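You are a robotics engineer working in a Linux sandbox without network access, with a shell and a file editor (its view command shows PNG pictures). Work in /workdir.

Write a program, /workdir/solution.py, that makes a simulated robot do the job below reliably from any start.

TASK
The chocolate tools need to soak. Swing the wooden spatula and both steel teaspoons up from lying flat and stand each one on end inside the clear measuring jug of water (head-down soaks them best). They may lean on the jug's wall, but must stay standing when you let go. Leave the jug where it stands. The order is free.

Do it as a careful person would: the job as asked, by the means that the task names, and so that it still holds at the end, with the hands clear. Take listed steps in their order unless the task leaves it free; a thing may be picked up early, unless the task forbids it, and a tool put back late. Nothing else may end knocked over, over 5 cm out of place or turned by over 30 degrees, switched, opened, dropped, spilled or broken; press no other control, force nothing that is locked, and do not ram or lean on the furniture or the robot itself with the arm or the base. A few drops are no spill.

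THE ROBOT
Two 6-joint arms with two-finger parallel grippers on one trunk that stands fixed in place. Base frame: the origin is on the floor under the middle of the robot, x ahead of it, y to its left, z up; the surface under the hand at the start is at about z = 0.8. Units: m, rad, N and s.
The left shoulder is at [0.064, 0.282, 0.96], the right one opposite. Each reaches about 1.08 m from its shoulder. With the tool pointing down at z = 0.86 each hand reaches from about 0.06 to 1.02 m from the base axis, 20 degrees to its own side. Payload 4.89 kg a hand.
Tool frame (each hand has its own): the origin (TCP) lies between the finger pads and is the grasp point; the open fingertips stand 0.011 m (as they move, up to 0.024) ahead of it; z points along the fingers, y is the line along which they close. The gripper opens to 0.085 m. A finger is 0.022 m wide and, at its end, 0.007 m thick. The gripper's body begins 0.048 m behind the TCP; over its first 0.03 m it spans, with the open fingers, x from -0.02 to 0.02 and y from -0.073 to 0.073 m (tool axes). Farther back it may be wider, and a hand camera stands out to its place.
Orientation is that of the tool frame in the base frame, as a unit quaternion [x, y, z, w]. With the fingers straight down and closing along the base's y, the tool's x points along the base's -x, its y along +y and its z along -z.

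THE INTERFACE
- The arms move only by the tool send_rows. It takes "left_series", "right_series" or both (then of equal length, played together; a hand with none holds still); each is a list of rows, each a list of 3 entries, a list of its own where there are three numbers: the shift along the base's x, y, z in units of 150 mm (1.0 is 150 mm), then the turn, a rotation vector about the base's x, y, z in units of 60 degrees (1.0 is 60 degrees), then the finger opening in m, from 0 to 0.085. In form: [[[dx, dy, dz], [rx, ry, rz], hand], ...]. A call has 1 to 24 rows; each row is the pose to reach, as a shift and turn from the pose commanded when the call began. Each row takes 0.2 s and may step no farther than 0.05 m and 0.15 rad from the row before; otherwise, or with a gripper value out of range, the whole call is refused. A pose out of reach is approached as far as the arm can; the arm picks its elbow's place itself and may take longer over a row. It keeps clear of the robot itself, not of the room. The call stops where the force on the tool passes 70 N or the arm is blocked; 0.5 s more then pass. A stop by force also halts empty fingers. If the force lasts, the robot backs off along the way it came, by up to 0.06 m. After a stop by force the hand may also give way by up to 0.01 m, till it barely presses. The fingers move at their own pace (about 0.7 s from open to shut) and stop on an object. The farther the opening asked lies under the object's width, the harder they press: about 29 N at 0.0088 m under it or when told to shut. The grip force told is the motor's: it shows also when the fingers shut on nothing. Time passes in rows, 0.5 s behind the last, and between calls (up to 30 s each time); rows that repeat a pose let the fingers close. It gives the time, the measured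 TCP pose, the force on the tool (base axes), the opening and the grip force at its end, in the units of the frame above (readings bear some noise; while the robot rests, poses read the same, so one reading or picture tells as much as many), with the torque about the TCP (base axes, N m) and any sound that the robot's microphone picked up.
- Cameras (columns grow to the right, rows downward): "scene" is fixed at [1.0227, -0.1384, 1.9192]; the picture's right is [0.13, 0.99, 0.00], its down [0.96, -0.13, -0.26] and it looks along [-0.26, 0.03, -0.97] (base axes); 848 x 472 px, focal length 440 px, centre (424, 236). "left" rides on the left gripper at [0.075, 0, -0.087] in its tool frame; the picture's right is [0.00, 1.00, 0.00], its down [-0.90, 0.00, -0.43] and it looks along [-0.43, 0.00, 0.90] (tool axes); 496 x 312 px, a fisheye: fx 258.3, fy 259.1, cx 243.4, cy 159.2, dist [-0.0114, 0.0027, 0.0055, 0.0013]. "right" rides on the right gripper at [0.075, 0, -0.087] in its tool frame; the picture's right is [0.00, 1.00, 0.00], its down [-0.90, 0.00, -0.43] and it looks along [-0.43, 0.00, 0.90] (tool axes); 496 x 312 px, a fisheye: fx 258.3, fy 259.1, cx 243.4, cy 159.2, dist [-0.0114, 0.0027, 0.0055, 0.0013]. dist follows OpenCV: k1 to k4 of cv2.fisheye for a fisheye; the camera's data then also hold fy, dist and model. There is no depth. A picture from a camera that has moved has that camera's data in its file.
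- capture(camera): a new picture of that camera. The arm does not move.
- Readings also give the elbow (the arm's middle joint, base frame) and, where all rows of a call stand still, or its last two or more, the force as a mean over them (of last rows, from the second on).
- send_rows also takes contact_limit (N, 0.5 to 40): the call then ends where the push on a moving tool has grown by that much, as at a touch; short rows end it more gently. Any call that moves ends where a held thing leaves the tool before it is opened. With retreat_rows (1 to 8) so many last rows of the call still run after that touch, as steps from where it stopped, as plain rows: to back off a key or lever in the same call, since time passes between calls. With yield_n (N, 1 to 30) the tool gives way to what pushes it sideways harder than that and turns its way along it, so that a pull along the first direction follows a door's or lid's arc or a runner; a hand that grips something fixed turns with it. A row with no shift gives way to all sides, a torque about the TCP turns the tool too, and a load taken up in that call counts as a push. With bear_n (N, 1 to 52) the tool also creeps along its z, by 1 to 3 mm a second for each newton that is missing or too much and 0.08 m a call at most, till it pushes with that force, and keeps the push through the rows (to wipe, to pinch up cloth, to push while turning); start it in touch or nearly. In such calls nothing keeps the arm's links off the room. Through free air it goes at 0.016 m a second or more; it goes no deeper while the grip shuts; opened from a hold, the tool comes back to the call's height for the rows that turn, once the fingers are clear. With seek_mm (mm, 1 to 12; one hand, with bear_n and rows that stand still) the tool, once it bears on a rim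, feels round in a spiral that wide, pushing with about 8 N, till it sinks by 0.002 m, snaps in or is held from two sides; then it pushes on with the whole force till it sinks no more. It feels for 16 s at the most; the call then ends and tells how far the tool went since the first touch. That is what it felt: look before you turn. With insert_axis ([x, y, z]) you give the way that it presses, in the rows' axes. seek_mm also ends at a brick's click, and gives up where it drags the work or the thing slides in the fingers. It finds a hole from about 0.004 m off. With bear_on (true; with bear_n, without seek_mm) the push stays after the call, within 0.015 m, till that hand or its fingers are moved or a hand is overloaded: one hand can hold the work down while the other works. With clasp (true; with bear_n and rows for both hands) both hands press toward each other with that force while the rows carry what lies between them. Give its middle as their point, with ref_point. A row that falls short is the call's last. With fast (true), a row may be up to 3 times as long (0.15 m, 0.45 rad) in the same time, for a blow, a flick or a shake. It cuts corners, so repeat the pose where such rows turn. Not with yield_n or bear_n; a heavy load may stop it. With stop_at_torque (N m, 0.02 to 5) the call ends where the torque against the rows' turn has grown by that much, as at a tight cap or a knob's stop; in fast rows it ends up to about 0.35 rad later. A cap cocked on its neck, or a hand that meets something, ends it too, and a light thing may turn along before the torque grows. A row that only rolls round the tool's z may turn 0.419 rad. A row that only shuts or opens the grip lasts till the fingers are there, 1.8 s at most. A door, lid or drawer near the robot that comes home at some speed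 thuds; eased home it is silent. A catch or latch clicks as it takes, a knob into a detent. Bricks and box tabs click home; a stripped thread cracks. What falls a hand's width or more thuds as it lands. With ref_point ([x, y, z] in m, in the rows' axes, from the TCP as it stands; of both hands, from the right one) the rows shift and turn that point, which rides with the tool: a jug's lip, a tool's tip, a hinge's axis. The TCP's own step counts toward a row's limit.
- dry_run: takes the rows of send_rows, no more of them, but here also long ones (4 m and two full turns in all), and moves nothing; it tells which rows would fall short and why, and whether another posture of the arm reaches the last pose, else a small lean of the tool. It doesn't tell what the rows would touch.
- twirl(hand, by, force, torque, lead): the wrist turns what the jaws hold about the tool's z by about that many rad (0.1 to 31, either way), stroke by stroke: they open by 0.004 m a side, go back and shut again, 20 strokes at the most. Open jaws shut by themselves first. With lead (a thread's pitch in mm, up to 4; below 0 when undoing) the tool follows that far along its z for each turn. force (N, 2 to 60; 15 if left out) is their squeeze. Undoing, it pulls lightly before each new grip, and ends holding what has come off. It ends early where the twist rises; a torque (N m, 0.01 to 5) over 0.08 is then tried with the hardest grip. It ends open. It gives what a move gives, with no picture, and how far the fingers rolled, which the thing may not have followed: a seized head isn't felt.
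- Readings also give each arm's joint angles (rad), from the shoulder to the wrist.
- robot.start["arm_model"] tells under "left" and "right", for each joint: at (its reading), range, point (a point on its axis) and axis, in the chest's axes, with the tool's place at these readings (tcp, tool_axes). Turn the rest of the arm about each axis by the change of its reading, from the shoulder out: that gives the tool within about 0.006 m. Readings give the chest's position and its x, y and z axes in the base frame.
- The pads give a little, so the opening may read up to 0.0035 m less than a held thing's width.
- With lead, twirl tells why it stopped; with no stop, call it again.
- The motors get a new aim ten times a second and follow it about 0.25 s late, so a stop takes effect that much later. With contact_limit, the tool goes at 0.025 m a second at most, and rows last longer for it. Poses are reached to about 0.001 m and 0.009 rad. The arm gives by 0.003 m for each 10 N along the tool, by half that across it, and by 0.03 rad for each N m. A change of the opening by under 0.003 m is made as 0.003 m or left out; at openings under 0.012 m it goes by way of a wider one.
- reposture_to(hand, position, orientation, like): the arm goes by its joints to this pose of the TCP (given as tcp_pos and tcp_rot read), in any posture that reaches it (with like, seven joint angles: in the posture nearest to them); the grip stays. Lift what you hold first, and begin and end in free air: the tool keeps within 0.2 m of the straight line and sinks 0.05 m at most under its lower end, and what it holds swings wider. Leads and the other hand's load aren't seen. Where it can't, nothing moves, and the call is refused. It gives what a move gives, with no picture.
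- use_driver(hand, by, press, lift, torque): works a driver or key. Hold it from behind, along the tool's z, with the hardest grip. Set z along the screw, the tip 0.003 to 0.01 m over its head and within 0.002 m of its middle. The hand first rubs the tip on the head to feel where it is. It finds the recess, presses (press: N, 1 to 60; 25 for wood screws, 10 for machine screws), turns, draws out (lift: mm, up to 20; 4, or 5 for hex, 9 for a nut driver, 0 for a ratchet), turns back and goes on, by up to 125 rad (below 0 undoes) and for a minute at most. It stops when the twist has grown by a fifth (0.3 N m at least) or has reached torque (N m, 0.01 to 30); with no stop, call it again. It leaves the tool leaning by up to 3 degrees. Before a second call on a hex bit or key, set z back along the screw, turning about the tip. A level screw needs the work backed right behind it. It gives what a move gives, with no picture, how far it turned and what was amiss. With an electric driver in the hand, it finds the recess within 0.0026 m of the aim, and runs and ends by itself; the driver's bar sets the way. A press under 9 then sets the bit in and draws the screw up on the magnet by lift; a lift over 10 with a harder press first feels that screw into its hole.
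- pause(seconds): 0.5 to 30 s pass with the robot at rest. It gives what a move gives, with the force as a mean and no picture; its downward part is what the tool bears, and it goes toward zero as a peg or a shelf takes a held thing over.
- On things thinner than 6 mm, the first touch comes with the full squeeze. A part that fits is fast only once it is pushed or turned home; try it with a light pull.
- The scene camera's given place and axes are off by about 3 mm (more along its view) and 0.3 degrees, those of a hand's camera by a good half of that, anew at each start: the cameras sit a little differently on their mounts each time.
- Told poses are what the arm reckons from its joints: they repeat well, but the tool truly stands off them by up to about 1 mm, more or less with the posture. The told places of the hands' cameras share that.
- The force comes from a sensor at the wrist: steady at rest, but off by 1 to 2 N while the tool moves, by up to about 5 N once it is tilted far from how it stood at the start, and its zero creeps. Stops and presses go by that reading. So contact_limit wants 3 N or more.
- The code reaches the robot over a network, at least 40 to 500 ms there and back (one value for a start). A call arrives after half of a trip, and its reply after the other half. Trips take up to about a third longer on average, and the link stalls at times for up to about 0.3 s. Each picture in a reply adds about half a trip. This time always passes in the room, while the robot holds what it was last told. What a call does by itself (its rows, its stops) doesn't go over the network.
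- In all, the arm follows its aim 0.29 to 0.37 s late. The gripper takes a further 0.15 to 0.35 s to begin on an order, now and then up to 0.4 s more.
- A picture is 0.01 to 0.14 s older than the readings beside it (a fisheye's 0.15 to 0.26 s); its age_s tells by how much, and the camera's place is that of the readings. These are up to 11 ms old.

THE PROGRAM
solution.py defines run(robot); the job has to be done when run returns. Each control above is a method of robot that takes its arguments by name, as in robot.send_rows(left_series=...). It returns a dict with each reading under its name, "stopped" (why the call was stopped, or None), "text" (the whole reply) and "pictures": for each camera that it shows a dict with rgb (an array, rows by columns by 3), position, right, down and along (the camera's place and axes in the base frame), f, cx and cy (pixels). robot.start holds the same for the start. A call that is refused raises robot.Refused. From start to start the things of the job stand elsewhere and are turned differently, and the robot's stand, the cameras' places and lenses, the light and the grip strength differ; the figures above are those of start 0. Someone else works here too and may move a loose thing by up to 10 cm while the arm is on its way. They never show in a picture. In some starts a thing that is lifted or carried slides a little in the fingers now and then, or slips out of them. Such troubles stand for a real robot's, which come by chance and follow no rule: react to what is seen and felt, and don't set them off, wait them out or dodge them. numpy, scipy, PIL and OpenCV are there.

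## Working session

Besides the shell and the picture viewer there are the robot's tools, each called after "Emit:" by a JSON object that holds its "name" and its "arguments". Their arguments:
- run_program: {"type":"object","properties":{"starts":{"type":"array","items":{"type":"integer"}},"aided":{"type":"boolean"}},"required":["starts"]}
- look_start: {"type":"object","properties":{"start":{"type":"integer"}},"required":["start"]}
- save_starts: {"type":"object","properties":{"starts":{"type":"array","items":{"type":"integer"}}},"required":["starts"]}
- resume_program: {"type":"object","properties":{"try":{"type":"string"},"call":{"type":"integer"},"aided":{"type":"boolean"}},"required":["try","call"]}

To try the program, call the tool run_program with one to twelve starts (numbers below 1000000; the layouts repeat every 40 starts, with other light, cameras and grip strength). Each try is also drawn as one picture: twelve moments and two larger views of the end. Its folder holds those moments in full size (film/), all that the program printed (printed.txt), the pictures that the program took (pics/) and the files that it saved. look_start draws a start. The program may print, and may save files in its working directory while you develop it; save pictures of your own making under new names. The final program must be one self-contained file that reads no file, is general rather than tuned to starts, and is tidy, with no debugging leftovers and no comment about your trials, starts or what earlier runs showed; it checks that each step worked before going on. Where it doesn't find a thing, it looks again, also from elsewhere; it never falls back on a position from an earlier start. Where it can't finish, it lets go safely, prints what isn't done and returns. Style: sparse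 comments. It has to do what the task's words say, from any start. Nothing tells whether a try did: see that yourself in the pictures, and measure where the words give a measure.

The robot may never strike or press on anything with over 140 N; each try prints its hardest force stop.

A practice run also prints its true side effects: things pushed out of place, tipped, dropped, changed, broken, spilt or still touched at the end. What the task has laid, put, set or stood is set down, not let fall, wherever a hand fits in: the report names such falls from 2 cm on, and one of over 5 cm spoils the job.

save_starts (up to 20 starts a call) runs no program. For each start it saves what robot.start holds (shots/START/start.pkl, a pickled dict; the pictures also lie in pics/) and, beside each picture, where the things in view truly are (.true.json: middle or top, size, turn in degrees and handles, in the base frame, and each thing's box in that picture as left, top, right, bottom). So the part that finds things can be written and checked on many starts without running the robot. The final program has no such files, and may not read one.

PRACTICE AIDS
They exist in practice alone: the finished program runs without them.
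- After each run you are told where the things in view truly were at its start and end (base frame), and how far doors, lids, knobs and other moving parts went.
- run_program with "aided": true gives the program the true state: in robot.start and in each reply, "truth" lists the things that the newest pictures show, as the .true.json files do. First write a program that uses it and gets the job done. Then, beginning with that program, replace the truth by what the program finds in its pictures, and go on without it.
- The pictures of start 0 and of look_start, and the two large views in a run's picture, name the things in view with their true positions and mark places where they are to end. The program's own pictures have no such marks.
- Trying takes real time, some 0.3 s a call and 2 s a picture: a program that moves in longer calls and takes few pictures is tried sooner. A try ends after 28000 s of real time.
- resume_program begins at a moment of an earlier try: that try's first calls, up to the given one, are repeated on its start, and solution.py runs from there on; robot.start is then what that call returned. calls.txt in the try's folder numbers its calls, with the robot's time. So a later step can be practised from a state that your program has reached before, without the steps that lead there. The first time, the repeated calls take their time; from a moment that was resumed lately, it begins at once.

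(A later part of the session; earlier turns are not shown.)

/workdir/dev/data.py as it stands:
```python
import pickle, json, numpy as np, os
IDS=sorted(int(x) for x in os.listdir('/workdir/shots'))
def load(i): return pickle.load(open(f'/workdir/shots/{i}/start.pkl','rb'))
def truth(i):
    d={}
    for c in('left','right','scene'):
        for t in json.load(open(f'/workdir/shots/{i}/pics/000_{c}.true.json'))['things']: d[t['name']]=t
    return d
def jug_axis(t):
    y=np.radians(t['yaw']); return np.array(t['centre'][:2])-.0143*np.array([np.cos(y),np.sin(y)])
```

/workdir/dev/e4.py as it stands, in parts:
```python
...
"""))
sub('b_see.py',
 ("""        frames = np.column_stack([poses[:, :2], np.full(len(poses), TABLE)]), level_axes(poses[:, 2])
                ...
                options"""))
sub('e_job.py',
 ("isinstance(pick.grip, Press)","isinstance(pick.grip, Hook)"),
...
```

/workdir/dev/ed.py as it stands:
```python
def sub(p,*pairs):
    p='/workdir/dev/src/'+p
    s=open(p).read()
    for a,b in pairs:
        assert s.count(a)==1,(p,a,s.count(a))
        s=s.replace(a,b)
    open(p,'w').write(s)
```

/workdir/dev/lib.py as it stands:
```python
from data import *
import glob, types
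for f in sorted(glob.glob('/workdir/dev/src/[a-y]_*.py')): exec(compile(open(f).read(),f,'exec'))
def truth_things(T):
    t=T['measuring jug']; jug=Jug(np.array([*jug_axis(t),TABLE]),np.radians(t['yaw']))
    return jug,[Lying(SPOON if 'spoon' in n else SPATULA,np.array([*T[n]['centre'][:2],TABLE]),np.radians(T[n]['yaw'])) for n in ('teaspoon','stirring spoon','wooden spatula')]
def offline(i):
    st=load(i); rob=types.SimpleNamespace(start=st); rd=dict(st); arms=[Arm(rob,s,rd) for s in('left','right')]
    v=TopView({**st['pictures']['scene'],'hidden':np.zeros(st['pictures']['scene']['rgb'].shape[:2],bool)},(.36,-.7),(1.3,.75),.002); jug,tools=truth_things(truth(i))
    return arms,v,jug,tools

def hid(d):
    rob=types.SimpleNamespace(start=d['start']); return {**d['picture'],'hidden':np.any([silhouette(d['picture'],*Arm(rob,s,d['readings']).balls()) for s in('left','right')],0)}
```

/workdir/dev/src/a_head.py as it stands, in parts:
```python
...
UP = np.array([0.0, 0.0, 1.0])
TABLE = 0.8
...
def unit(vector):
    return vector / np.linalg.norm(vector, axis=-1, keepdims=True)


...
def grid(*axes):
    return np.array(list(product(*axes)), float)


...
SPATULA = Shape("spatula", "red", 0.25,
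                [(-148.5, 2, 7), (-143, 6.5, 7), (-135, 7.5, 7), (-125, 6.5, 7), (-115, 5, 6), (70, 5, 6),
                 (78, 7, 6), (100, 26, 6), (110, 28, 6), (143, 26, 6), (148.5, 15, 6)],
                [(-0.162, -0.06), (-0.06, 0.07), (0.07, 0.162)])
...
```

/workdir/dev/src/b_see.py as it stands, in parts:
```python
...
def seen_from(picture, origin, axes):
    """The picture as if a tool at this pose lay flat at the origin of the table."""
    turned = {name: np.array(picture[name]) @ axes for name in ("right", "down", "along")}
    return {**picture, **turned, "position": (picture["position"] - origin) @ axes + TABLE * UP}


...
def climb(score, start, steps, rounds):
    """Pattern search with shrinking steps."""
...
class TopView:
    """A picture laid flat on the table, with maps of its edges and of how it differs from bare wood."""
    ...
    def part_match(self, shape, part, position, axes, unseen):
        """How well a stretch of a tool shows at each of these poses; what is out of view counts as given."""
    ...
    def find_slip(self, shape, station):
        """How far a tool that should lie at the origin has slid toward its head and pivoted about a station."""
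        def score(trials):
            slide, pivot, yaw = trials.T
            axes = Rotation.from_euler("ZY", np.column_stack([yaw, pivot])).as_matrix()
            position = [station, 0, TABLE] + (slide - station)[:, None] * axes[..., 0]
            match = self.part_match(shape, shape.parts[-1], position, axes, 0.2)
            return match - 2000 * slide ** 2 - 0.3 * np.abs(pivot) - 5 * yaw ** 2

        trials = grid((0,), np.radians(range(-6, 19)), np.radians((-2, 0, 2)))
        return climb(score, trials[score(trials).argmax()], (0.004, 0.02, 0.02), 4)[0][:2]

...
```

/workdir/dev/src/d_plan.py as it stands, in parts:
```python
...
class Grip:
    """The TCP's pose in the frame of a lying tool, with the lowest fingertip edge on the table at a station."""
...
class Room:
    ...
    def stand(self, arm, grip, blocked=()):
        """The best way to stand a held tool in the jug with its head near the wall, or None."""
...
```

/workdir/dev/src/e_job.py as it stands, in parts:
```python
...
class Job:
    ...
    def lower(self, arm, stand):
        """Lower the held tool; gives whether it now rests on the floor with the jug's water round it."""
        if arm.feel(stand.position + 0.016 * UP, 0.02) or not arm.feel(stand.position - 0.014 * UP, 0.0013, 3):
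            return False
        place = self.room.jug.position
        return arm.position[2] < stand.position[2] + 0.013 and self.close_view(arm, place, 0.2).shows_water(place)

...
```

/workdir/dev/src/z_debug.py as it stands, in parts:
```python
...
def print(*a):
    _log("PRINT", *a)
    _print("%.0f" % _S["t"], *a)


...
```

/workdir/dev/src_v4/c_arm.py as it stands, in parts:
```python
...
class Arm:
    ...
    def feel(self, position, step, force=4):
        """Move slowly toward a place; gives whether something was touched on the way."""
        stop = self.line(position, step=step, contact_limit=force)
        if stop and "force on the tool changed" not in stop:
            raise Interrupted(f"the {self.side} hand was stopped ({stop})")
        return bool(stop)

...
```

```bash
cd /workdir/dev; export OMP_NUM_THREADS=1 OPENBLAS_NUM_THREADS=1
cat > t26.py <<'EOF'
from lib import *
import sys,re
def slip(v,shape,station,new):
    def score(trials):
        slide,pivot,yaw=trials.T
        axes=Rotation.from_euler("ZY",np.column_stack([yaw,pivot])).as_matrix()
        position=[station,0,TABLE]+(slide-station)[:,None]*axes[...,0]
        m=v.part_match(shape,shape.parts[-1],position,axes,0.2)
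        return m-(5*np.abs(slide)+0.7*np.abs(pivot) if new else 2000*slide**2+0.3*np.abs(pivot))-5*yaw**2
    trials=grid(np.arange(-.024,.01,.004) if new else (0,),np.radians(range(-6,19,2 if new else 1)),np.radians((-2,0,2)))
    return climb(score,trials[score(trials).argmax()],(0.004,0.02,0.02),4)[0][:2]
out=[]
for r in sorted(sum([glob.glob('/workdir/runs/'+a+'*') for a in sys.argv[1:]],[])):
    for l in open(r+'/log.txt').read().splitlines():
        if ' PIC ' in l and l.split()[4].endswith('put_in/look_at_jug'):
            f=r+'/c%03d.pkl'%int(l.split()[2]); d=pickle.load(open(f,'rb')); e=d['extra']
            if e[1]!='spatula' or 'W' not in d['now']: continue
            s=e[0]; P=np.array(d['readings'][s+'_tcp_pos']); A=Rotation.from_quat(d['readings'][s+'_tcp_rot']).as_matrix()
            t=d['now']['W']; g=Grip(SPATULA,e[2],e[3]); turned=A@g.axes.T; O=P-turned@g.position
            c=(np.array(t['centre'])-O)@turned; h=(np.array(t['handles'][0])-O)@turned; ax=unit(c-h)
            v=TopView(seen_from(hid(d),O,turned),(g.station,-0.07),(1.7*SPATULA.end,0.07),0.001)
            a,b=slip(v,SPATULA,g.station,0),slip(v,SPATULA,g.station,1)
            print(f[14:].ljust(22),(1000*c).round(),'true pivot %5.2f'%(-ax[2]),'old %3.0f %5.2f  new %3.0f %5.2f'%(1000*a[0],a[1],1000*b[0],b[1]))
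EOF
python t26.py 018 019 020 021
```

```text
018_start0/c018.pkl    [ 0. -0.  5.] true pivot  0.01 old  -3 -0.01  new  -4 -0.02
018_start40/c018.pkl   [-1. -0.  5.] true pivot  0.01 old  -4 -0.00  new  -5 -0.00
018_start41/c028.pkl   [-0. -1.  6.] true pivot  0.00 old  -3 -0.02  new  -5 -0.03
018_start42/c017.pkl   [-3.  0.  6.] true pivot  0.01 old  -3 -0.02  new  -6 -0.03
018_start43/c032.pkl   [-2. -0.  5.] true pivot  0.01 old  -0 -0.01  new   0 -0.01
018_start44/c016.pkl   [-1. -0. -1.] true pivot  0.16 old  -3  0.14  new  -6  0.13
018_start46/c016.pkl   [ 2. -1.  5.] true pivot -0.01 old   1 -0.03  new   0 -0.02
018_start49/c018.pkl   [ 2. -0.  6.] true pivot  0.00 old   1  0.03  new   0  0.02
018_start49/c020.pkl   [2. 1. 7.] true pivot -0.01 old   1  0.03  new   0  0.02
018_start50/c023.pkl   [-3.  0.  2.] true pivot  0.08 old  -3  0.08  new  -6  0.07
018_start51/c023.pkl   [-1. -1.  6.] true pivot -0.01 old  -3 -0.01  new  -4 -0.01
018_start52/c015.pkl   [ 1. -1.  5.] true pivot  0.00 old  -2 -0.02  new  -1 -0.01
018_start53/c015.pkl   [-0. -0.  6.] true pivot -0.00 old  -1 -0.01  new  -0 -0.01
019_start80/c029.pkl   [-7.  1.  5.] true pivot  0.02 old  -5  0.06  new -12  0.00
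019_start80/c030.pkl   [-7. -0.  5.] true pivot  0.02 old  -4  0.08  new -12  0.02
019_start81/c034.pkl   [-0.  0.  5.] true pivot  0.01 old  -3  0.00  new  -3  0.00
019_start82/c020.pkl   [ 3. -1.  5.] true pivot  0.02 old  -1  0.00  new  -2  0.00
019_start83/c037.pkl   [ 3. -2.  5.] true pivot -0.00 old  -0 -0.01  new   0 -0.01
019_start85/c038.pkl   [0. 1. 5.] true pivot  0.01 old  -1 -0.01  new  -7 -0.03
019_start87/c015.pkl   [2. 0. 6.] true pivot  0.01 old  -1 -0.02  new  -0 -0.02
019_start90/c023.pkl   [3. 1. 6.] true pivot -0.00 old  -0  0.00  new  -0  0.00
019_start92/c019.pkl   [-1.  0.  5.] true pivot  0.01 old  -4  0.00  new  -5  0.00
019_start93/c015.pkl   [-2.  1.  5.] true pivot  0.00 old  -1 -0.01  new  -1 -0.01
019_start96/c031.pkl   [3. 1. 5.] true pivot  0.04 old  -3  0.02  new  -4  0.01
019_start97/c030.pkl   [2. 0. 6.] true pivot -0.01 old  -2  0.01  new  -2  0.01
019_start99/c028.pkl   [ 2. -0.  5.] true pivot -0.01 old  -3  0.01  new  -3  0.00
020_start123/c021.pkl  [-2.  0.  6.] true pivot -0.01 old  -2 -0.04  new  -2 -0.04
020_start125/c021.pkl  [ 1. -0.  4.] true pivot  0.06 old  -2  0.06  new  -3  0.06
020_start127/c020.pkl  [ 3. -1.  5.] true pivot  0.01 old  -0  0.02  new  -2  0.00
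020_start59/c033.pkl   [-1. -0.  5.] true pivot  0.04 old  -3  0.04  new  -5  0.03
020_start84/c014.pkl   [ 1. -1.  6.] true pivot  0.01 old  -3 -0.00  new  -4 -0.01
020_start86/c016.pkl   [-2.  2.  5.] true pivot  0.01 old  -3 -0.00  new  -4 -0.01
020_start88/c028.pkl   [ 3. -0.  6.] true pivot  0.01 old  -1  0.00  new  -3 -0.00
020_start89/c018.pkl   [-1.  0.  6.] true pivot -0.00 old  -3 -0.03  new  -6 -0.04
020_start91/c079.pkl   [ 3. -0.  5.] true pivot  0.02 old  -1  0.02  new  -3  0.01
020_start94/c016.pkl   [ 0. -0.  6.] true pivot  0.00 old  -1  0.01  new  -2  0.01
020_start95/c016.pkl   [-2. -0.  6.] true pivot -0.00 old   0  0.01  new   0  0.01
020_start98/c019.pkl   [ 3. -0.  6.] true pivot  0.01 old  -2 -0.00  new  -2 -0.00
021_start120/c035.pkl  [-3. -0.  6.] true pivot -0.01 old  -1 -0.01  new   0 -0.01
021_start121/c028.pkl  [ 2. -1.  6.] true pivot  0.01 old  -1 -0.01  new   0 -0.00
021_start122/c039.pkl  [-1. -0.  4.] true pivot  0.03 old  -1  0.06  new  -3  0.02
021_start124/c042.pkl  [-3. -1.  3.] true pivot  0.09 old  -3  0.10  new  -5  0.09
021_start131/c028.pkl  [1. 0. 6.] true pivot -0.01 old  -3 -0.00  new  -3 -0.00
021_start139/c064.pkl  [-0. -0.  7.] true pivot -0.00 old  -2 -0.00  new  -2 -0.00
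```

```bash
cd /workdir/dev; cp -r src src_v5; python - <<'EOF'
from ed import sub
sub('b_see.py',
 ("return match - 2000 * slide ** 2 - 0.3 * np.abs(pivot) - 5 * yaw ** 2","return match - 6 * np.abs(slide) - 0.7 * np.abs(pivot) - 5 * yaw ** 2"),
 ("trials = grid((0,), np.radians(range(-6, 19)), np.radians((-2, 0, 2)))","trials = grid(np.arange(-0.024, 0.01, 0.004), np.radians(range(-6, 19, 2)), np.radians((-2, 0, 2)))"))
sub('e_job.py',("arm.feel(stand.position - 0.014 * UP, 0.0013, 3)","arm.feel(stand.position - 0.018 * UP, 0.0013, 3)"))
EOF
diff -r src src_v5; ./build.sh; cat t19.py; python t19.py 019 020 021 2>&1 | tail -30
```

```text
diff -r src/b_see.py src_v5/b_see.py
192c192
<             return match - 6 * np.abs(slide) - 0.7 * np.abs(pivot) - 5 * yaw ** 2
---
>             return match - 2000 * slide ** 2 - 0.3 * np.abs(pivot) - 5 * yaw ** 2
194c194
<         trials = grid(np.arange(-0.024, 0.01, 0.004), np.radians(range(-6, 19, 2)), np.radians((-2, 0, 2)))
---
>         trials = grid((0,), np.radians(range(-6, 19)), np.radians((-2, 0, 2)))
diff -r src/e_job.py src_v5/e_job.py
237c237
<         if arm.feel(stand.position + 0.016 * UP, 0.02) or not arm.feel(stand.position - 0.018 * UP, 0.0013, 3):
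---
>         if arm.feel(stand.position + 0.016 * UP, 0.02) or not arm.feel(stand.position - 0.014 * UP, 0.0013, 3):
1408 ../solution.py
import sys; sys.path.insert(0,'/workdir/dev')
from lib import *
import re
rows=[]
for r in sys.argv[1:]:
  for d in sorted(glob.glob(f'/workdir/runs/{r}*')):
    L=open(d+'/log.txt').read().splitlines()
    for i,l in enumerate(L):
        if ' STAND stand' in l: stand=l
        if 'FIND_SLIP' in l: slip=l.split('FIND_SLIP')[1].split(']')[0]+']'
        if 'PIC' in l and 'put_in/lower' in l:
            p=pickle.load(open(d+'/c%03d.pkl'%int(l.split()[2]),'rb')); e=p['extra']
            if e[1]!='teaspoon': continue
            g0=float(re.search(r'gap (\S+)',L[i-2]).group(1)); g1=float(re.search(r'gap (\S+)',L[i-1]).group(1))
            rd=p['readings']; s=e[0]
            zs=float(re.search(r'\[\s*\S+\s+\S+\s+(\S+?)\s*\]',stand).group(1))
            rows.append((g1<.0042,d[14:],s,round(np.degrees(e[3])),g0,g1,rd[s+'_gripper_force'],round(1000*(rd[s+'_tcp_pos'][2]-zs),1),rd[s+'_wrist_force'],slip,re.search(r'side(\d+)',stand).group(1),stand.split(' z')[1][:20]))
for r in sorted(rows,key=lambda r:(r[1])): print('ROLL' if r[0] else '    ',*r[1:])
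print(np.mean([r[0] for r in rows]),len(rows))
     020_start84 right 56 0.008 0.008 24.9 -4.8 [0.8, 0.1, 0.1]  [0.001, -0.006] 0 [ 0.47 -0.   -0.88] 
     020_start84 left 56 0.0084 0.0084 24.8 -1.3 [-0.1, -0.9, -0.3]  [0.0, -0.004] 250 [-0.16 -0.44 -0.88] 
     020_start86 right 56 0.0079 0.0079 40.1 -4.0 [0.3, 0.0, 0.2]  [0.001, -0.001] 10 [ 0.46  0.08 -0.88] 
     020_start86 left 56 0.0079 0.0079 39.9 -3.1 [-0.9, 0.6, 0.2]  [-0.0, 0.0] 240 [-0.23 -0.41 -0.88] 
     020_start88 left 51 0.008 0.008 34.6 -1.9 [0.3, 0.1, 2.2]  [0.001, 0.023] 330 [ 0.45 -0.26 -0.85] 
     020_start88 right 56 0.0076 0.0076 34.8 -6.4 [-0.7, -0.1, 0.5]  [0.002, 0.031] 90 [ 0.    0.44 -0.9 ] 
     020_start89 right 56 0.0076 0.0076 32.4 -4.4 [0.6, 0.2, -1.4]  [0.0, 0.005] 10 [ 0.46  0.08 -0.89] 
     020_start89 left 51 0.0079 0.0076 33.2 -4.6 [0.3, 0.2, 0.7]  [0.002, 0.002] 270 [-0.   -0.54 -0.84] 
     020_start91 left 56 0.0081 0.0081 27.8 -5.4 [-0.8, 1.2, 1.3]  [0.002, 0.026] 330 [ 0.39 -0.22 -0.89] 
     020_start94 right 56 0.0081 0.0081 44.7 -1.6 [0.5, 0.3, 1.4]  [-0.002, 0.002] 210 [-0.41 -0.23 -0.88] 
     020_start94 left 56 0.0081 0.0081 44.2 -3.3 [0.1, 0.6, 1.5]  [-0.001, 0.018] 320 [ 0.35 -0.29 -0.89] 
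     020_start95 right 56 0.0081 0.0081 27.6 -2.6 [1.5, 0.2, 0.2]  [0.001, 0.003] 10 [ 0.46  0.08 -0.88] 
     020_start95 right 56 0.0083 0.0081 27.7 -2.7 [1.1, -0.1, -0.3]  [0.001, -0.008] 130 [-0.31  0.37 -0.88] 
     020_start98 left 56 0.0079 0.0079 44.8 -2.1 [-0.3, -1.5, 0.1]  [0.001, 0.019] 330 [ 0.39 -0.23 -0.89] 
     020_start98 right 56 0.0079 0.0079 45.1 -1.4 [0.6, -0.5, -0.8]  [0.0, -0.027] 90 [ 0.    0.49 -0.87] 
     021_start120 left 51 0.0084 0.008 20.7 -1.2 [-1.8, 0.2, -0.2]  [0.001, -0.01] 350 [ 0.52 -0.09 -0.85] 
     021_start120 right 56 0.0076 0.0076 20.5 -6.9 [-0.3, -0.5, -0.5]  [0.002, 0.018] 110 [-0.16  0.43 -0.89] 
     021_start121 right 56 0.0082 0.0082 35.0 -2.5 [0.6, 0.7, 0.8]  [0.001, -0.0] 0 [ 0.47 -0.   -0.88] 
     021_start121 left 56 0.0082 0.0082 34.8 -1.7 [0.0, 1.2, 0.0]  [-0.0, -0.002] 250 [-0.16 -0.44 -0.88] 
     021_start122 right 51 0.0082 0.0082 44.7 -3.0 [-0.8, 0.1, 0.7]  [-0.001, 0.051] 20 [ 0.47  0.17 -0.87] 
ROLL 021_start122 left 56 0.0075 0.0024 39.5 -4.5 [0.0, -0.1, -0.1]  [0.0, 0.014] 260 [-0.08 -0.45 -0.89] 
     021_start122 left 51 0.0082 0.0082 45.3 -3.9 [-0.3, -0.4, 0.5]  [0.001, 0.019] 260 [-0.09 -0.52 -0.85] 
     021_start124 right 56 0.0077 0.0077 20.9 -5.4 [0.1, -0.3, 0.3]  [-0.003, 0.164] 0 [ 0.32 -0.   -0.95] 
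ROLL 021_start124 left 51 0.0029 0.0029 15.9 -5.7 [-0.1, -0.9, -0.4]  [0.002, 0.026] 250 [-0.18 -0.49 -0.85] 
     021_start124 left 56 0.008 0.008 20.7 -4.8 [0.3, -0.8, -0.3]  [-0.004, 0.124] 260 [-0.06 -0.35 -0.93] 
     021_start131 left 56 0.008 0.008 22.6 -2.4 [1.0, 0.0, 1.9]  [-0.002, 0.011] 330 [ 0.4  -0.23 -0.89] 
     021_start131 right 56 0.008 0.008 22.9 -1.4 [-0.9, -0.5, -0.2]  [0.001, -0.001] 110 [-0.16  0.44 -0.88] 
     021_start139 right 51 0.0084 0.0084 43.5 -11.0 [0.1, -0.8, 0.9]  [-0.001, 0.228] 10 [ 0.34  0.06 -0.94] 
     021_start139 right 51 0.0076 0.0076 43.7 -12.6 [-0.5, 1.1, 0.7]  [0.001, 0.101] 130 [-0.29  0.35 -0.89] 
0.1917808219178082 73
```

Emit:
{"name": "run_program", "arguments": {"starts": [126,128,129,130,132,133,134,135,136,137,138,179], "aided": true}}

```text
start 126: the program ran to its end; ended at 399 s after 265 calls; force stops 0; side effects: none; picture: runs/022_start126/film.png
truly, at the start (base frame, m): stirring spoon middle [0.991, 0.155, 0.807], turned -40.0 degrees; measuring jug middle [0.623, -0.173, 0.872], turned 141.0 degrees; teaspoon middle [1.029, -0.149, 0.807], turned 13.0 degrees; wooden spatula middle [0.569, 0.102, 0.806], turned -90.0 degrees
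truly, at the end (base frame, m): stirring spoon middle [0.612, -0.21, 0.872], turned 48.0 degrees; measuring jug middle [0.623, -0.173, 0.872], turned 141.0 degrees; teaspoon middle [0.672, -0.178, 0.872], turned -174.0 degrees; wooden spatula middle [0.608, -0.137, 0.951], turned -57.0 degrees
truly, parts that move: ink pad lid turns from 0 (shut) to 178 (open) degrees: 178 at the start, 178 to 178 on the way, 178 at the end
34 Trying again: the right hand did not arrive (stopped in row 3 (right hand): the held thing left the tool; the commanded pose is now the measured one)
165 Trying again: missed the teaspoon
261 Trying again: the teaspoon has rolled in the fingers
399 The spatula and both teaspoons stand in the jug.

start 128: the program ran to its end; ended at 410 s after 249 calls; force stops 0; side effects: none; picture: runs/022_start128/film.png
truly, at the start (base frame, m): stirring spoon middle [1.059, 0.123, 0.807], turned 32.0 degrees; measuring jug middle [0.717, -0.144, 0.872], turned -18.0 degrees; teaspoon middle [1.055, -0.235, 0.807], turned 170.0 degrees; wooden spatula middle [0.812, 0.171, 0.806], turned -109.0 degrees
truly, at the end (base frame, m): stirring spoon middle [0.692, -0.174, 0.872], turned 68.0 degrees; measuring jug middle [0.717, -0.144, 0.872], turned -18.0 degrees; teaspoon middle [0.738, -0.135, 0.872], turned -170.0 degrees; wooden spatula middle [0.675, -0.095, 0.951], turned -56.0 degrees
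210 Trying again: no teaspoon to take hold of at [0.77 0.24 0.8 ]
284 Trying again: no teaspoon to take hold of at [0.81 0.19 0.8 ]
410 The spatula and both teaspoons stand in the jug.

start 129: the program ran to its end; ended at 761 s after 441 calls; force stops 0; side effects: none; picture: runs/022_start129/film.png
truly, at the start (base frame, m): stirring spoon middle [1.031, 0.115, 0.807], turned 173.0 degrees; measuring jug middle [0.79, -0.107, 0.872], turned -49.0 degrees; teaspoon middle [0.963, -0.218, 0.807], turned -131.0 degrees; wooden spatula middle [0.727, 0.245, 0.806], turned -69.0 degrees
truly, at the end (base frame, m): stirring spoon middle [0.775, -0.062, 0.872], turned -93.0 degrees; measuring jug middle [0.79, -0.107, 0.872], turned -49.0 degrees; teaspoon middle [0.819, -0.092, 0.872], turned -171.0 degrees; wooden spatula middle [0.735, -0.121, 0.951], turned 29.0 degrees
46 Trying again: the left hand did not arrive (stopped in row 3 (left hand): the held thing left the tool; the commanded pose is now the measured one)
86 Trying again: missed the teaspoon
202 Trying again: the teaspoon has rolled in the fingers
259 Trying again: the right hand did not arrive (stopped in row 3 (right hand): the held thing left the tool; the commanded pose is now the measured one)
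337 Trying again: the right hand did not arrive (stopped in row 3 (right hand): the held thing left the tool; the commanded pose is now the measured one)
375 Trying again: the right hand did not arrive (stopped in row 3 (right hand): the held thing left the tool; the commanded pose is now the measured one)
449 Trying again: the right hand did not arrive (stopped in row 3 (right hand): the held thing left the tool; the commanded pose is now the measured one)
654 Trying again: the left hand did not arrive (stopped in row 3 (left hand): the held thing left the tool; the commanded pose is now the measured one)
689 Trying again: the left hand did not arrive (stopped in row 5 (left hand): the held thing left the tool; the commanded pose is now the measured one)
760 The spatula and both teaspoons stand in the jug.

start 130: the program ran to its end; ended at 316 s after 200 calls; force stops 0; side effects: none; picture: runs/022_start130/film.png
truly, at the start (base frame, m): stirring spoon middle [1.024, 0.247, 0.807], turned -19.0 degrees; measuring jug middle [0.826, -0.117, 0.872], turned 79.0 degrees; teaspoon middle [1.042, -0.11, 0.807], turned -58.0 degrees; wooden spatula middle [0.759, 0.153, 0.806], turned 22.0 degrees
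truly, at the end (base frame, m): stirring spoon middle [0.852, -0.149, 0.871], turned 145.0 degrees; measuring jug middle [0.826, -0.117, 0.872], turned 79.0 degrees; teaspoon middle [0.822, -0.097, 0.872], turned -85.0 degrees; wooden spatula middle [0.778, -0.157, 0.951], turned 29.0 degrees
316 The spatula and both teaspoons stand in the jug.

start 132: the program ran to its end; ended at 317 s after 210 calls; force stops 0; side effects: none; picture: runs/022_start132/film.png
truly, at the start (base frame, m): stirring spoon middle [1.056, 0.214, 0.807], turned 3.0 degrees; measuring jug middle [0.669, -0.052, 0.872], turned 25.0 degrees; teaspoon middle [1.001, -0.117, 0.807], turned -51.0 degrees; wooden spatula middle [0.664, 0.284, 0.806], turned -25.0 degrees
truly, at the end (base frame, m): stirring spoon middle [0.688, -0.073, 0.872], turned 162.0 degrees; measuring jug middle [0.669, -0.052, 0.872], turned 25.0 degrees; teaspoon middle [0.656, -0.022, 0.872], turned -84.0 degrees; wooden spatula middle [0.63, -0.103, 0.95], turned 63.0 degrees
142 Trying again: missed the teaspoon
317 The spatula and both teaspoons stand in the jug.

start 133: the program ran to its end; ended at 333 s after 187 calls; force stops 0; side effects: none; picture: runs/022_start133/film.png
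truly, at the start (base frame, m): stirring spoon middle [0.868, 0.117, 0.807], turned -51.0 degrees; measuring jug middle [0.653, -0.205, 0.872], turned -50.0 degrees; teaspoon middle [1.109, -0.274, 0.807], turned -162.0 degrees; wooden spatula middle [0.711, 0.174, 0.806], turned -74.0 degrees
truly, at the end (base frame, m): stirring spoon middle [0.65, -0.159, 0.872], turned -98.0 degrees; measuring jug middle [0.653, -0.205, 0.872], turned -50.0 degrees; teaspoon middle [0.67, -0.216, 0.872], turned 145.0 degrees; wooden spatula middle [0.593, -0.195, 0.95], turned 4.0 degrees
truly, parts that move: ink pad lid turns from 0 (shut) to 178 (open) degrees: 178 at the start, 178 to 178 on the way, 178 at the end
332 The spatula and both teaspoons stand in the jug.

start 134: the program ran to its end; ended at 288 s after 180 calls; force stops 0; side effects: none; picture: runs/022_start134/film.png
truly, at the start (base frame, m): stirring spoon middle [0.902, 0.08, 0.807], turned -151.0 degrees; measuring jug middle [0.671, -0.223, 0.872], turned 177.0 degrees; teaspoon middle [0.858, -0.19, 0.807], turned 31.0 degrees; wooden spatula middle [0.647, 0.333, 0.806], turned -144.0 degrees
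truly, at the end (base frame, m): stirring spoon middle [0.713, -0.247, 0.872], turned 138.0 degrees; measuring jug middle [0.671, -0.223, 0.872], turned 177.0 degrees; teaspoon middle [0.692, -0.188, 0.872], turned -98.0 degrees; wooden spatula middle [0.635, -0.227, 0.95], turned 6.0 degrees
288 The spatula and both teaspoons stand in the jug.

start 135: the program ran to its end; ended at 318 s after 204 calls; force stops 0; side effects: none; picture: runs/022_start135/film.png
truly, at the start (base frame, m): stirring spoon middle [0.82, 0.155, 0.807], turned -111.0 degrees; measuring jug middle [0.667, -0.16, 0.872], turned 61.0 degrees; teaspoon middle [0.999, -0.157, 0.807], turned -176.0 degrees; wooden spatula middle [0.589, 0.139, 0.806], turned 111.0 degrees
truly, at the end (base frame, m): stirring spoon middle [0.637, -0.145, 0.872], turned -48.0 degrees; measuring jug middle [0.667, -0.16, 0.872], turned 61.0 degrees; teaspoon middle [0.694, -0.168, 0.872], turned -169.0 degrees; wooden spatula middle [0.662, -0.225, 0.951], turned 92.0 degrees
34 Trying again: missed the teaspoon
318 The spatula and both teaspoons stand in the jug.

start 136: the program ran to its end; ended at 246 s after 168 calls; force stops 0; side effects: none; picture: runs/022_start136/film.png
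truly, at the start (base frame, m): stirring spoon middle [1.084, 0.099, 0.807], turned -173.0 degrees; measuring jug middle [0.732, -0.158, 0.872], turned 1.0 degrees; teaspoon middle [0.923, -0.26, 0.807], turned 30.0 degrees; wooden spatula middle [0.729, 0.096, 0.806], turned 127.0 degrees
truly, at the end (base frame, m): stirring spoon middle [0.748, -0.175, 0.872], turned 156.0 degrees; measuring jug middle [0.732, -0.158, 0.872], turned 1.0 degrees; teaspoon middle [0.716, -0.123, 0.872], turned -91.0 degrees; wooden spatula middle [0.676, -0.19, 0.951], turned 44.0 degrees
246 The spatula and both teaspoons stand in the jug.

start 137: the program ran to its end; ended at 351 s after 235 calls; force stops 0; side effects: none; picture: runs/022_start137/film.png
truly, at the start (base frame, m): stirring spoon middle [1.032, 0.199, 0.807], turned 3.0 degrees; measuring jug middle [0.729, -0.281, 0.872], turned 88.0 degrees; teaspoon middle [0.96, -0.191, 0.807], turned -95.0 degrees; wooden spatula middle [0.741, 0.293, 0.806], turned -171.0 degrees
truly, at the end (base frame, m): stirring spoon middle [0.713, -0.262, 0.872], turned -74.0 degrees; measuring jug middle [0.729, -0.281, 0.872], turned 88.0 degrees; teaspoon middle [0.765, -0.296, 0.872], turned 180.0 degrees; wooden spatula middle [0.697, -0.337, 0.95], turned 59.0 degrees
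132 Trying again: missed the teaspoon
350 The spatula and both teaspoons stand in the jug.

start 138: the program ran to its end; ended at 432 s after 289 calls; force stops 0; side effects: none; picture: runs/022_start138/film.png
truly, at the start (base frame, m): stirring spoon middle [0.904, 0.18, 0.807], turned 14.0 degrees; measuring jug middle [0.642, -0.119, 0.872], turned 112.0 degrees; teaspoon middle [0.95, -0.096, 0.807], turned 21.0 degrees; wooden spatula middle [0.67, 0.165, 0.806], turned -107.0 degrees
truly, at the end (base frame, m): stirring spoon middle [0.632, -0.164, 0.872], turned 69.0 degrees; measuring jug middle [0.642, -0.119, 0.872], turned 112.0 degrees; teaspoon middle [0.684, -0.126, 0.872], turned -177.0 degrees; wooden spatula middle [0.614, -0.094, 0.951], turned -49.0 degrees
truly, parts that move: ink pad lid turns from 0 (shut) to 178 (open) degrees: 178 at the start, 178 to 178 on the way, 178 at the end
72 Trying again: the right hand did not arrive (stopped in row 3 (right hand): the held thing left the tool; the commanded pose is now the measured one)
224 Trying again: the teaspoon has rolled in the fingers
283 Trying again: the teaspoon has rolled in the fingers
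432 The spatula and both teaspoons stand in the jug.

start 179: the program ran to its end; ended at 546 s after 271 calls; force stops 0; side effects: none; picture: runs/022_start179/film.png
truly, at the start (base frame, m): stirring spoon middle [0.883, 0.166, 0.807], turned 175.0 degrees; measuring jug middle [0.731, -0.095, 0.872], turned -124.0 degrees; teaspoon middle [1.052, -0.113, 0.807], turned 176.0 degrees; wooden spatula middle [0.731, 0.353, 0.806], turned 1.0 degrees
truly, at the end (base frame, m): stirring spoon middle [0.721, -0.052, 0.872], turned -56.0 degrees; measuring jug middle [0.731, -0.095, 0.872], turned -124.0 degrees; teaspoon middle [0.775, -0.076, 0.872], turned -169.0 degrees; wooden spatula middle [0.711, -0.127, 0.95], turned 64.0 degrees
truly, parts that move: ink pad lid turns from 0 (shut) to 178 (open) degrees: 178 at the start, 178 to 178 on the way, 178 at the end
281 Trying again: the left hand did not arrive (stopped in row 3 (left hand): the held thing left the tool; the commanded pose is now the measured one)
330 Trying again: the right hand did not arrive (stopped in row 3 (right hand): the held thing left the tool; the commanded pose is now the measured one)
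374 Trying again: the right hand did not arrive (stopped in row 3 (right hand): the held thing left the tool; the commanded pose is now the measured one)
545 The spatula and both teaspoons stand in the jug.
```

```bash
cd /workdir/dev; export OMP_NUM_THREADS=1 OPENBLAS_NUM_THREADS=1; grep -E "PIC|PLAN|SURVEY|PRINT|FIND_TOOLS|SPOT" ../runs/022_start128/log.txt | sed -n '/^ 1[6-9][0-9]\./,/^ 30[0-9]\./p' | cut -c1-250
```

```text
 161.9 PLAN [Grip(left u-0.033 tilt56 rev0 skew0 c0.00), None] 0.1s
 164.6 PIC 11 left hover_over L[0.772, 0.238, 0.807] y-83 t13 z[0.797, 0.818] J[0.717, -0.144, 0.872] y-18 t0 z[0.8, 0.945] R[0.738, -0.135, 0.872] y-170 t78 z[0.802, 0.942] W[0.812, 0.171, 0.806] y-109 t0 z[0.8, 0.811]
 164.6 FIND_TOOLS [teaspoon(0.806 0.176 y70 s0.57), teaspoon(0.772 0.237 y-82 s0.52), teaspoon(0.776 0.120 y-124 s0.43), teaspoon(0.816 0.211 y-108 s0.43)] 3.4s
 164.6 SPOT_AGAIN teaspoon(0.772 0.237 y-82 s0.52) 3.4s
 164.6 PLAN [Grip(left u-0.033 tilt56 rev0 skew0 c0.00), None] 0.0s
 169.9 PIC 12 left hover_over L[0.772, 0.238, 0.807] y-83 t13 z[0.797, 0.818] J[0.717, -0.144, 0.872] y-18 t0 z[0.8, 0.945] R[0.738, -0.135, 0.872] y-170 t78 z[0.802, 0.942] W[0.812, 0.171, 0.806] y-109 t0 z[0.8, 0.811]
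 169.9 FIND_TOOLS [teaspoon(0.809 0.191 y73 s0.58), teaspoon(0.802 0.168 y-111 s0.52), teaspoon(0.772 0.237 y-82 s0.50), teaspoon(0.817 0.211 y-109 s0.47)] 2.3s
 169.9 SPOT_AGAIN teaspoon(0.809 0.191 y73 s0.58) 2.3s
 169.9 PLAN [Grip(left u-0.003 tilt0 rev0 skew0 c0.34), teaspoon(0.757 0.240 y240 s1.00)] 2.6s
 184.1 PIC 13 left hover_over L[0.772, 0.238, 0.807] y-83 t13 z[0.797, 0.818] J[0.717, -0.144, 0.872] y-18 t0 z[0.8, 0.945] R[0.738, -0.135, 0.872] y-170 t78 z[0.802, 0.942] W[0.812, 0.171, 0.806] y-109 t0 z[0.8, 0.811]
 184.1 FIND_TOOLS [teaspoon(0.772 0.237 y-82 s0.72), teaspoon(0.809 0.184 y71 s0.47), teaspoon(0.831 0.240 y67 s0.44), teaspoon(0.774 0.112 y-123 s0.44)] 2.2s
 184.1 SPOT_AGAIN teaspoon(0.772 0.237 y-82 s0.72) 2.2s
 184.1 PLAN [Grip(left u-0.033 tilt56 rev0 skew0 c0.00), None] 0.1s
 195.6 PIC 14 left hover_over L[0.772, 0.238, 0.807] y-83 t13 z[0.797, 0.818] J[0.717, -0.144, 0.872] y-18 t0 z[0.8, 0.945] R[0.738, -0.135, 0.872] y-170 t78 z[0.802, 0.942] W[0.812, 0.171, 0.806] y-109 t0 z[0.8, 0.811]
 195.6 FIND_TOOLS [teaspoon(0.813 0.196 y71 s0.61), teaspoon(0.803 0.170 y-110 s0.52), teaspoon(0.772 0.237 y-83 s0.49), teaspoon(0.774 0.117 y-124 s0.46)] 2.4s
 195.6 SPOT_AGAIN teaspoon(0.813 0.196 y71 s0.61) 2.4s
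 195.6 PLAN [Grip(left u-0.003 tilt0 rev0 skew0 c0.34), teaspoon(0.757 0.240 y240 s1.00)] 2.5s
 209.9 PIC 15 left hover_over L[0.772, 0.238, 0.807] y-83 t13 z[0.797, 0.818] J[0.717, -0.144, 0.872] y-18 t0 z[0.8, 0.945] R[0.738, -0.135, 0.872] y-170 t78 z[0.802, 0.942] W[0.812, 0.171, 0.806] y-109 t0 z[0.8, 0.811]
 209.9 FIND_TOOLS [teaspoon(0.771 0.237 y-81 s0.71), teaspoon(0.775 0.113 y-123 s0.43), teaspoon(0.831 0.240 y66 s0.43), teaspoon(0.809 0.186 y70 s0.42)] 5.8s
 209.9 SPOT_AGAIN teaspoon(0.771 0.237 y-81 s0.71) 5.8s
 209.9 PRINT Trying again: no teaspoon to take hold of at [0.77 0.24 0.8 ]
 219.3 PIC 16 scene survey L[0.772, 0.238, 0.807] y-83 t13 z[0.797, 0.818] J[0.717, -0.144, 0.872] y-18 t0 z[0.8, 0.945] R[0.738, -0.135, 0.872] y-170 t78 z[0.802, 0.942] W[0.812, 0.171, 0.806] y-109 t0 z[0.8, 0.811]
 219.3 FIND_TOOLS [spatula(0.820 0.165 y-109 s0.76), spatula(0.828 0.184 y-109 s0.41), spatula(0.377 0.326 y-88 s0.38), spatula(0.642 0.201 y-90 s0.33)] 3.0s
 219.3 FIND_TOOLS [teaspoon(0.780 0.231 y-81 s0.73), teaspoon(0.510 0.138 y143 s0.48), teaspoon(0.844 0.244 y68 s0.47), teaspoon(0.821 0.182 y70 s0.42)] 3.9s
 219.3 SURVEY teaspoon(0.780 0.231 y-81 s0.73) 9.7s
 219.3 PLAN [Grip(left u-0.033 tilt56 rev0 skew0 c0.00), None] 0.0s
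 231.8 PIC 17 left hover_over L[0.772, 0.238, 0.807] y-83 t13 z[0.797, 0.818] J[0.717, -0.144, 0.872] y-18 t0 z[0.8, 0.945] R[0.738, -0.135, 0.872] y-170 t78 z[0.802, 0.942] W[0.812, 0.171, 0.806] y-109 t0 z[0.8, 0.811]
 231.8 FIND_TOOLS [teaspoon(0.816 0.203 y70 s0.58), teaspoon(0.772 0.237 y-82 s0.52), teaspoon(0.800 0.163 y-113 s0.49), teaspoon(0.831 0.259 y-104 s0.46)] 2.4s
 231.8 SPOT_AGAIN teaspoon(0.816 0.203 y70 s0.58) 2.4s
 231.8 PLAN [Grip(left u-0.003 tilt0 rev0 skew0 c0.34), teaspoon(0.792 0.440 y340 s1.00)] 2.2s
 245.4 PIC 18 left hover_over L[0.772, 0.238, 0.807] y-83 t13 z[0.797, 0.818] J[0.717, -0.144, 0.872] y-18 t0 z[0.8, 0.945] R[0.738, -0.135, 0.872] y-170 t78 z[0.802, 0.942] W[0.812, 0.171, 0.806] y-109 t0 z[0.8, 0.811]
 245.4 FIND_TOOLS [teaspoon(0.771 0.238 y-82 s0.73), teaspoon(0.832 0.247 y70 s0.48), teaspoon(0.801 0.166 y-111 s0.48), teaspoon(0.774 0.112 y-123 s0.44)] 2.6s
 245.4 SPOT_AGAIN teaspoon(0.771 0.238 y-82 s0.73) 2.6s
 245.4 PLAN [Grip(left u-0.033 tilt56 rev0 skew0 c0.00), None] 0.1s
 257.8 PIC 19 left hover_over L[0.772, 0.238, 0.807] y-83 t13 z[0.797, 0.818] J[0.717, -0.144, 0.872] y-18 t0 z[0.8, 0.945] R[0.738, -0.135, 0.872] y-170 t78 z[0.802, 0.942] W[0.812, 0.171, 0.806] y-109 t0 z[0.8, 0.811]
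 257.8 FIND_TOOLS [teaspoon(0.809 0.189 y73 s0.61), teaspoon(0.803 0.169 y-111 s0.53), teaspoon(0.772 0.237 y-83 s0.49), teaspoon(0.775 0.117 y-124 s0.46)] 2.6s
 257.8 SPOT_AGAIN teaspoon(0.809 0.189 y73 s0.61) 2.6s
 257.8 PLAN [Grip(left u-0.003 tilt0 rev0 skew0 c0.34), teaspoon(0.792 0.440 y340 s1.00)] 2.4s
 272.1 PIC 20 left hover_over L[0.772, 0.238, 0.807] y-83 t13 z[0.797, 0.818] J[0.717, -0.144, 0.872] y-18 t0 z[0.8, 0.945] R[0.738, -0.135, 0.872] y-170 t78 z[0.802, 0.942] W[0.812, 0.171, 0.806] y-109 t0 z[0.8, 0.811]
 272.1 FIND_TOOLS [teaspoon(0.771 0.238 y-82 s0.70), teaspoon(0.809 0.184 y71 s0.45), teaspoon(0.774 0.111 y-123 s0.45), teaspoon(0.831 0.240 y68 s0.40)] 2.4s
 272.1 SPOT_AGAIN teaspoon(0.771 0.238 y-82 s0.70) 2.4s
 272.1 PLAN [Grip(left u-0.033 tilt56 rev0 skew0 c0.00), None] 0.0s
 284.0 PIC 21 left hover_over L[0.772, 0.238, 0.807] y-83 t13 z[0.797, 0.818] J[0.717, -0.144, 0.872] y-18 t0 z[0.8, 0.945] R[0.738, -0.135, 0.872] y-170 t78 z[0.802, 0.942] W[0.812, 0.171, 0.806] y-109 t0 z[0.8, 0.811]
 284.0 FIND_TOOLS [teaspoon(0.809 0.191 y73 s0.59), teaspoon(0.799 0.164 y-112 s0.52), teaspoon(0.772 0.237 y-82 s0.50), teaspoon(0.817 0.214 y-108 s0.47)] 2.2s
 284.0 SPOT_AGAIN teaspoon(0.809 0.191 y73 s0.59) 2.2s
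 284.0 PRINT Trying again: no teaspoon to take hold of at [0.81 0.19 0.8 ]
 291.1 PIC 22 scene survey L[0.772, 0.238, 0.807] y-83 t13 z[0.797, 0.818] J[0.717, -0.144, 0.872] y-18 t0 z[0.8, 0.945] R[0.738, -0.135, 0.872] y-170 t78 z[0.802, 0.942] W[0.812, 0.171, 0.806] y-109 t0 z[0.8, 0.811]
 291.1 FIND_TOOLS [spatula(0.821 0.165 y-110 s0.75), spatula(0.377 0.328 y-88 s0.39), spatula(0.643 0.200 y-90 s0.33), spatula(0.775 0.174 y-88 s0.31)] 5.2s
 291.1 FIND_TOOLS [teaspoon(0.780 0.231 y-81 s0.73), teaspoon(0.510 0.139 y142 s0.49), teaspoon(0.843 0.243 y68 s0.47), teaspoon(0.825 0.193 y70 s0.42)] 4.2s
 291.1 SURVEY teaspoon(0.780 0.231 y-81 s0.73) 12.1s
 291.1 PLAN [Grip(left u-0.033 tilt56 rev0 skew0 c0.00), None] 0.0s
 303.1 PIC 23 left hover_over L[0.772, 0.238, 0.807] y-83 t13 z[0.797, 0.818] J[0.717, -0.144, 0.872] y-18 t0 z[0.8, 0.945] R[0.738, -0.135, 0.872] y-170 t78 z[0.802, 0.942] W[0.812, 0.171, 0.806] y-109 t0 z[0.8, 0.811]
```

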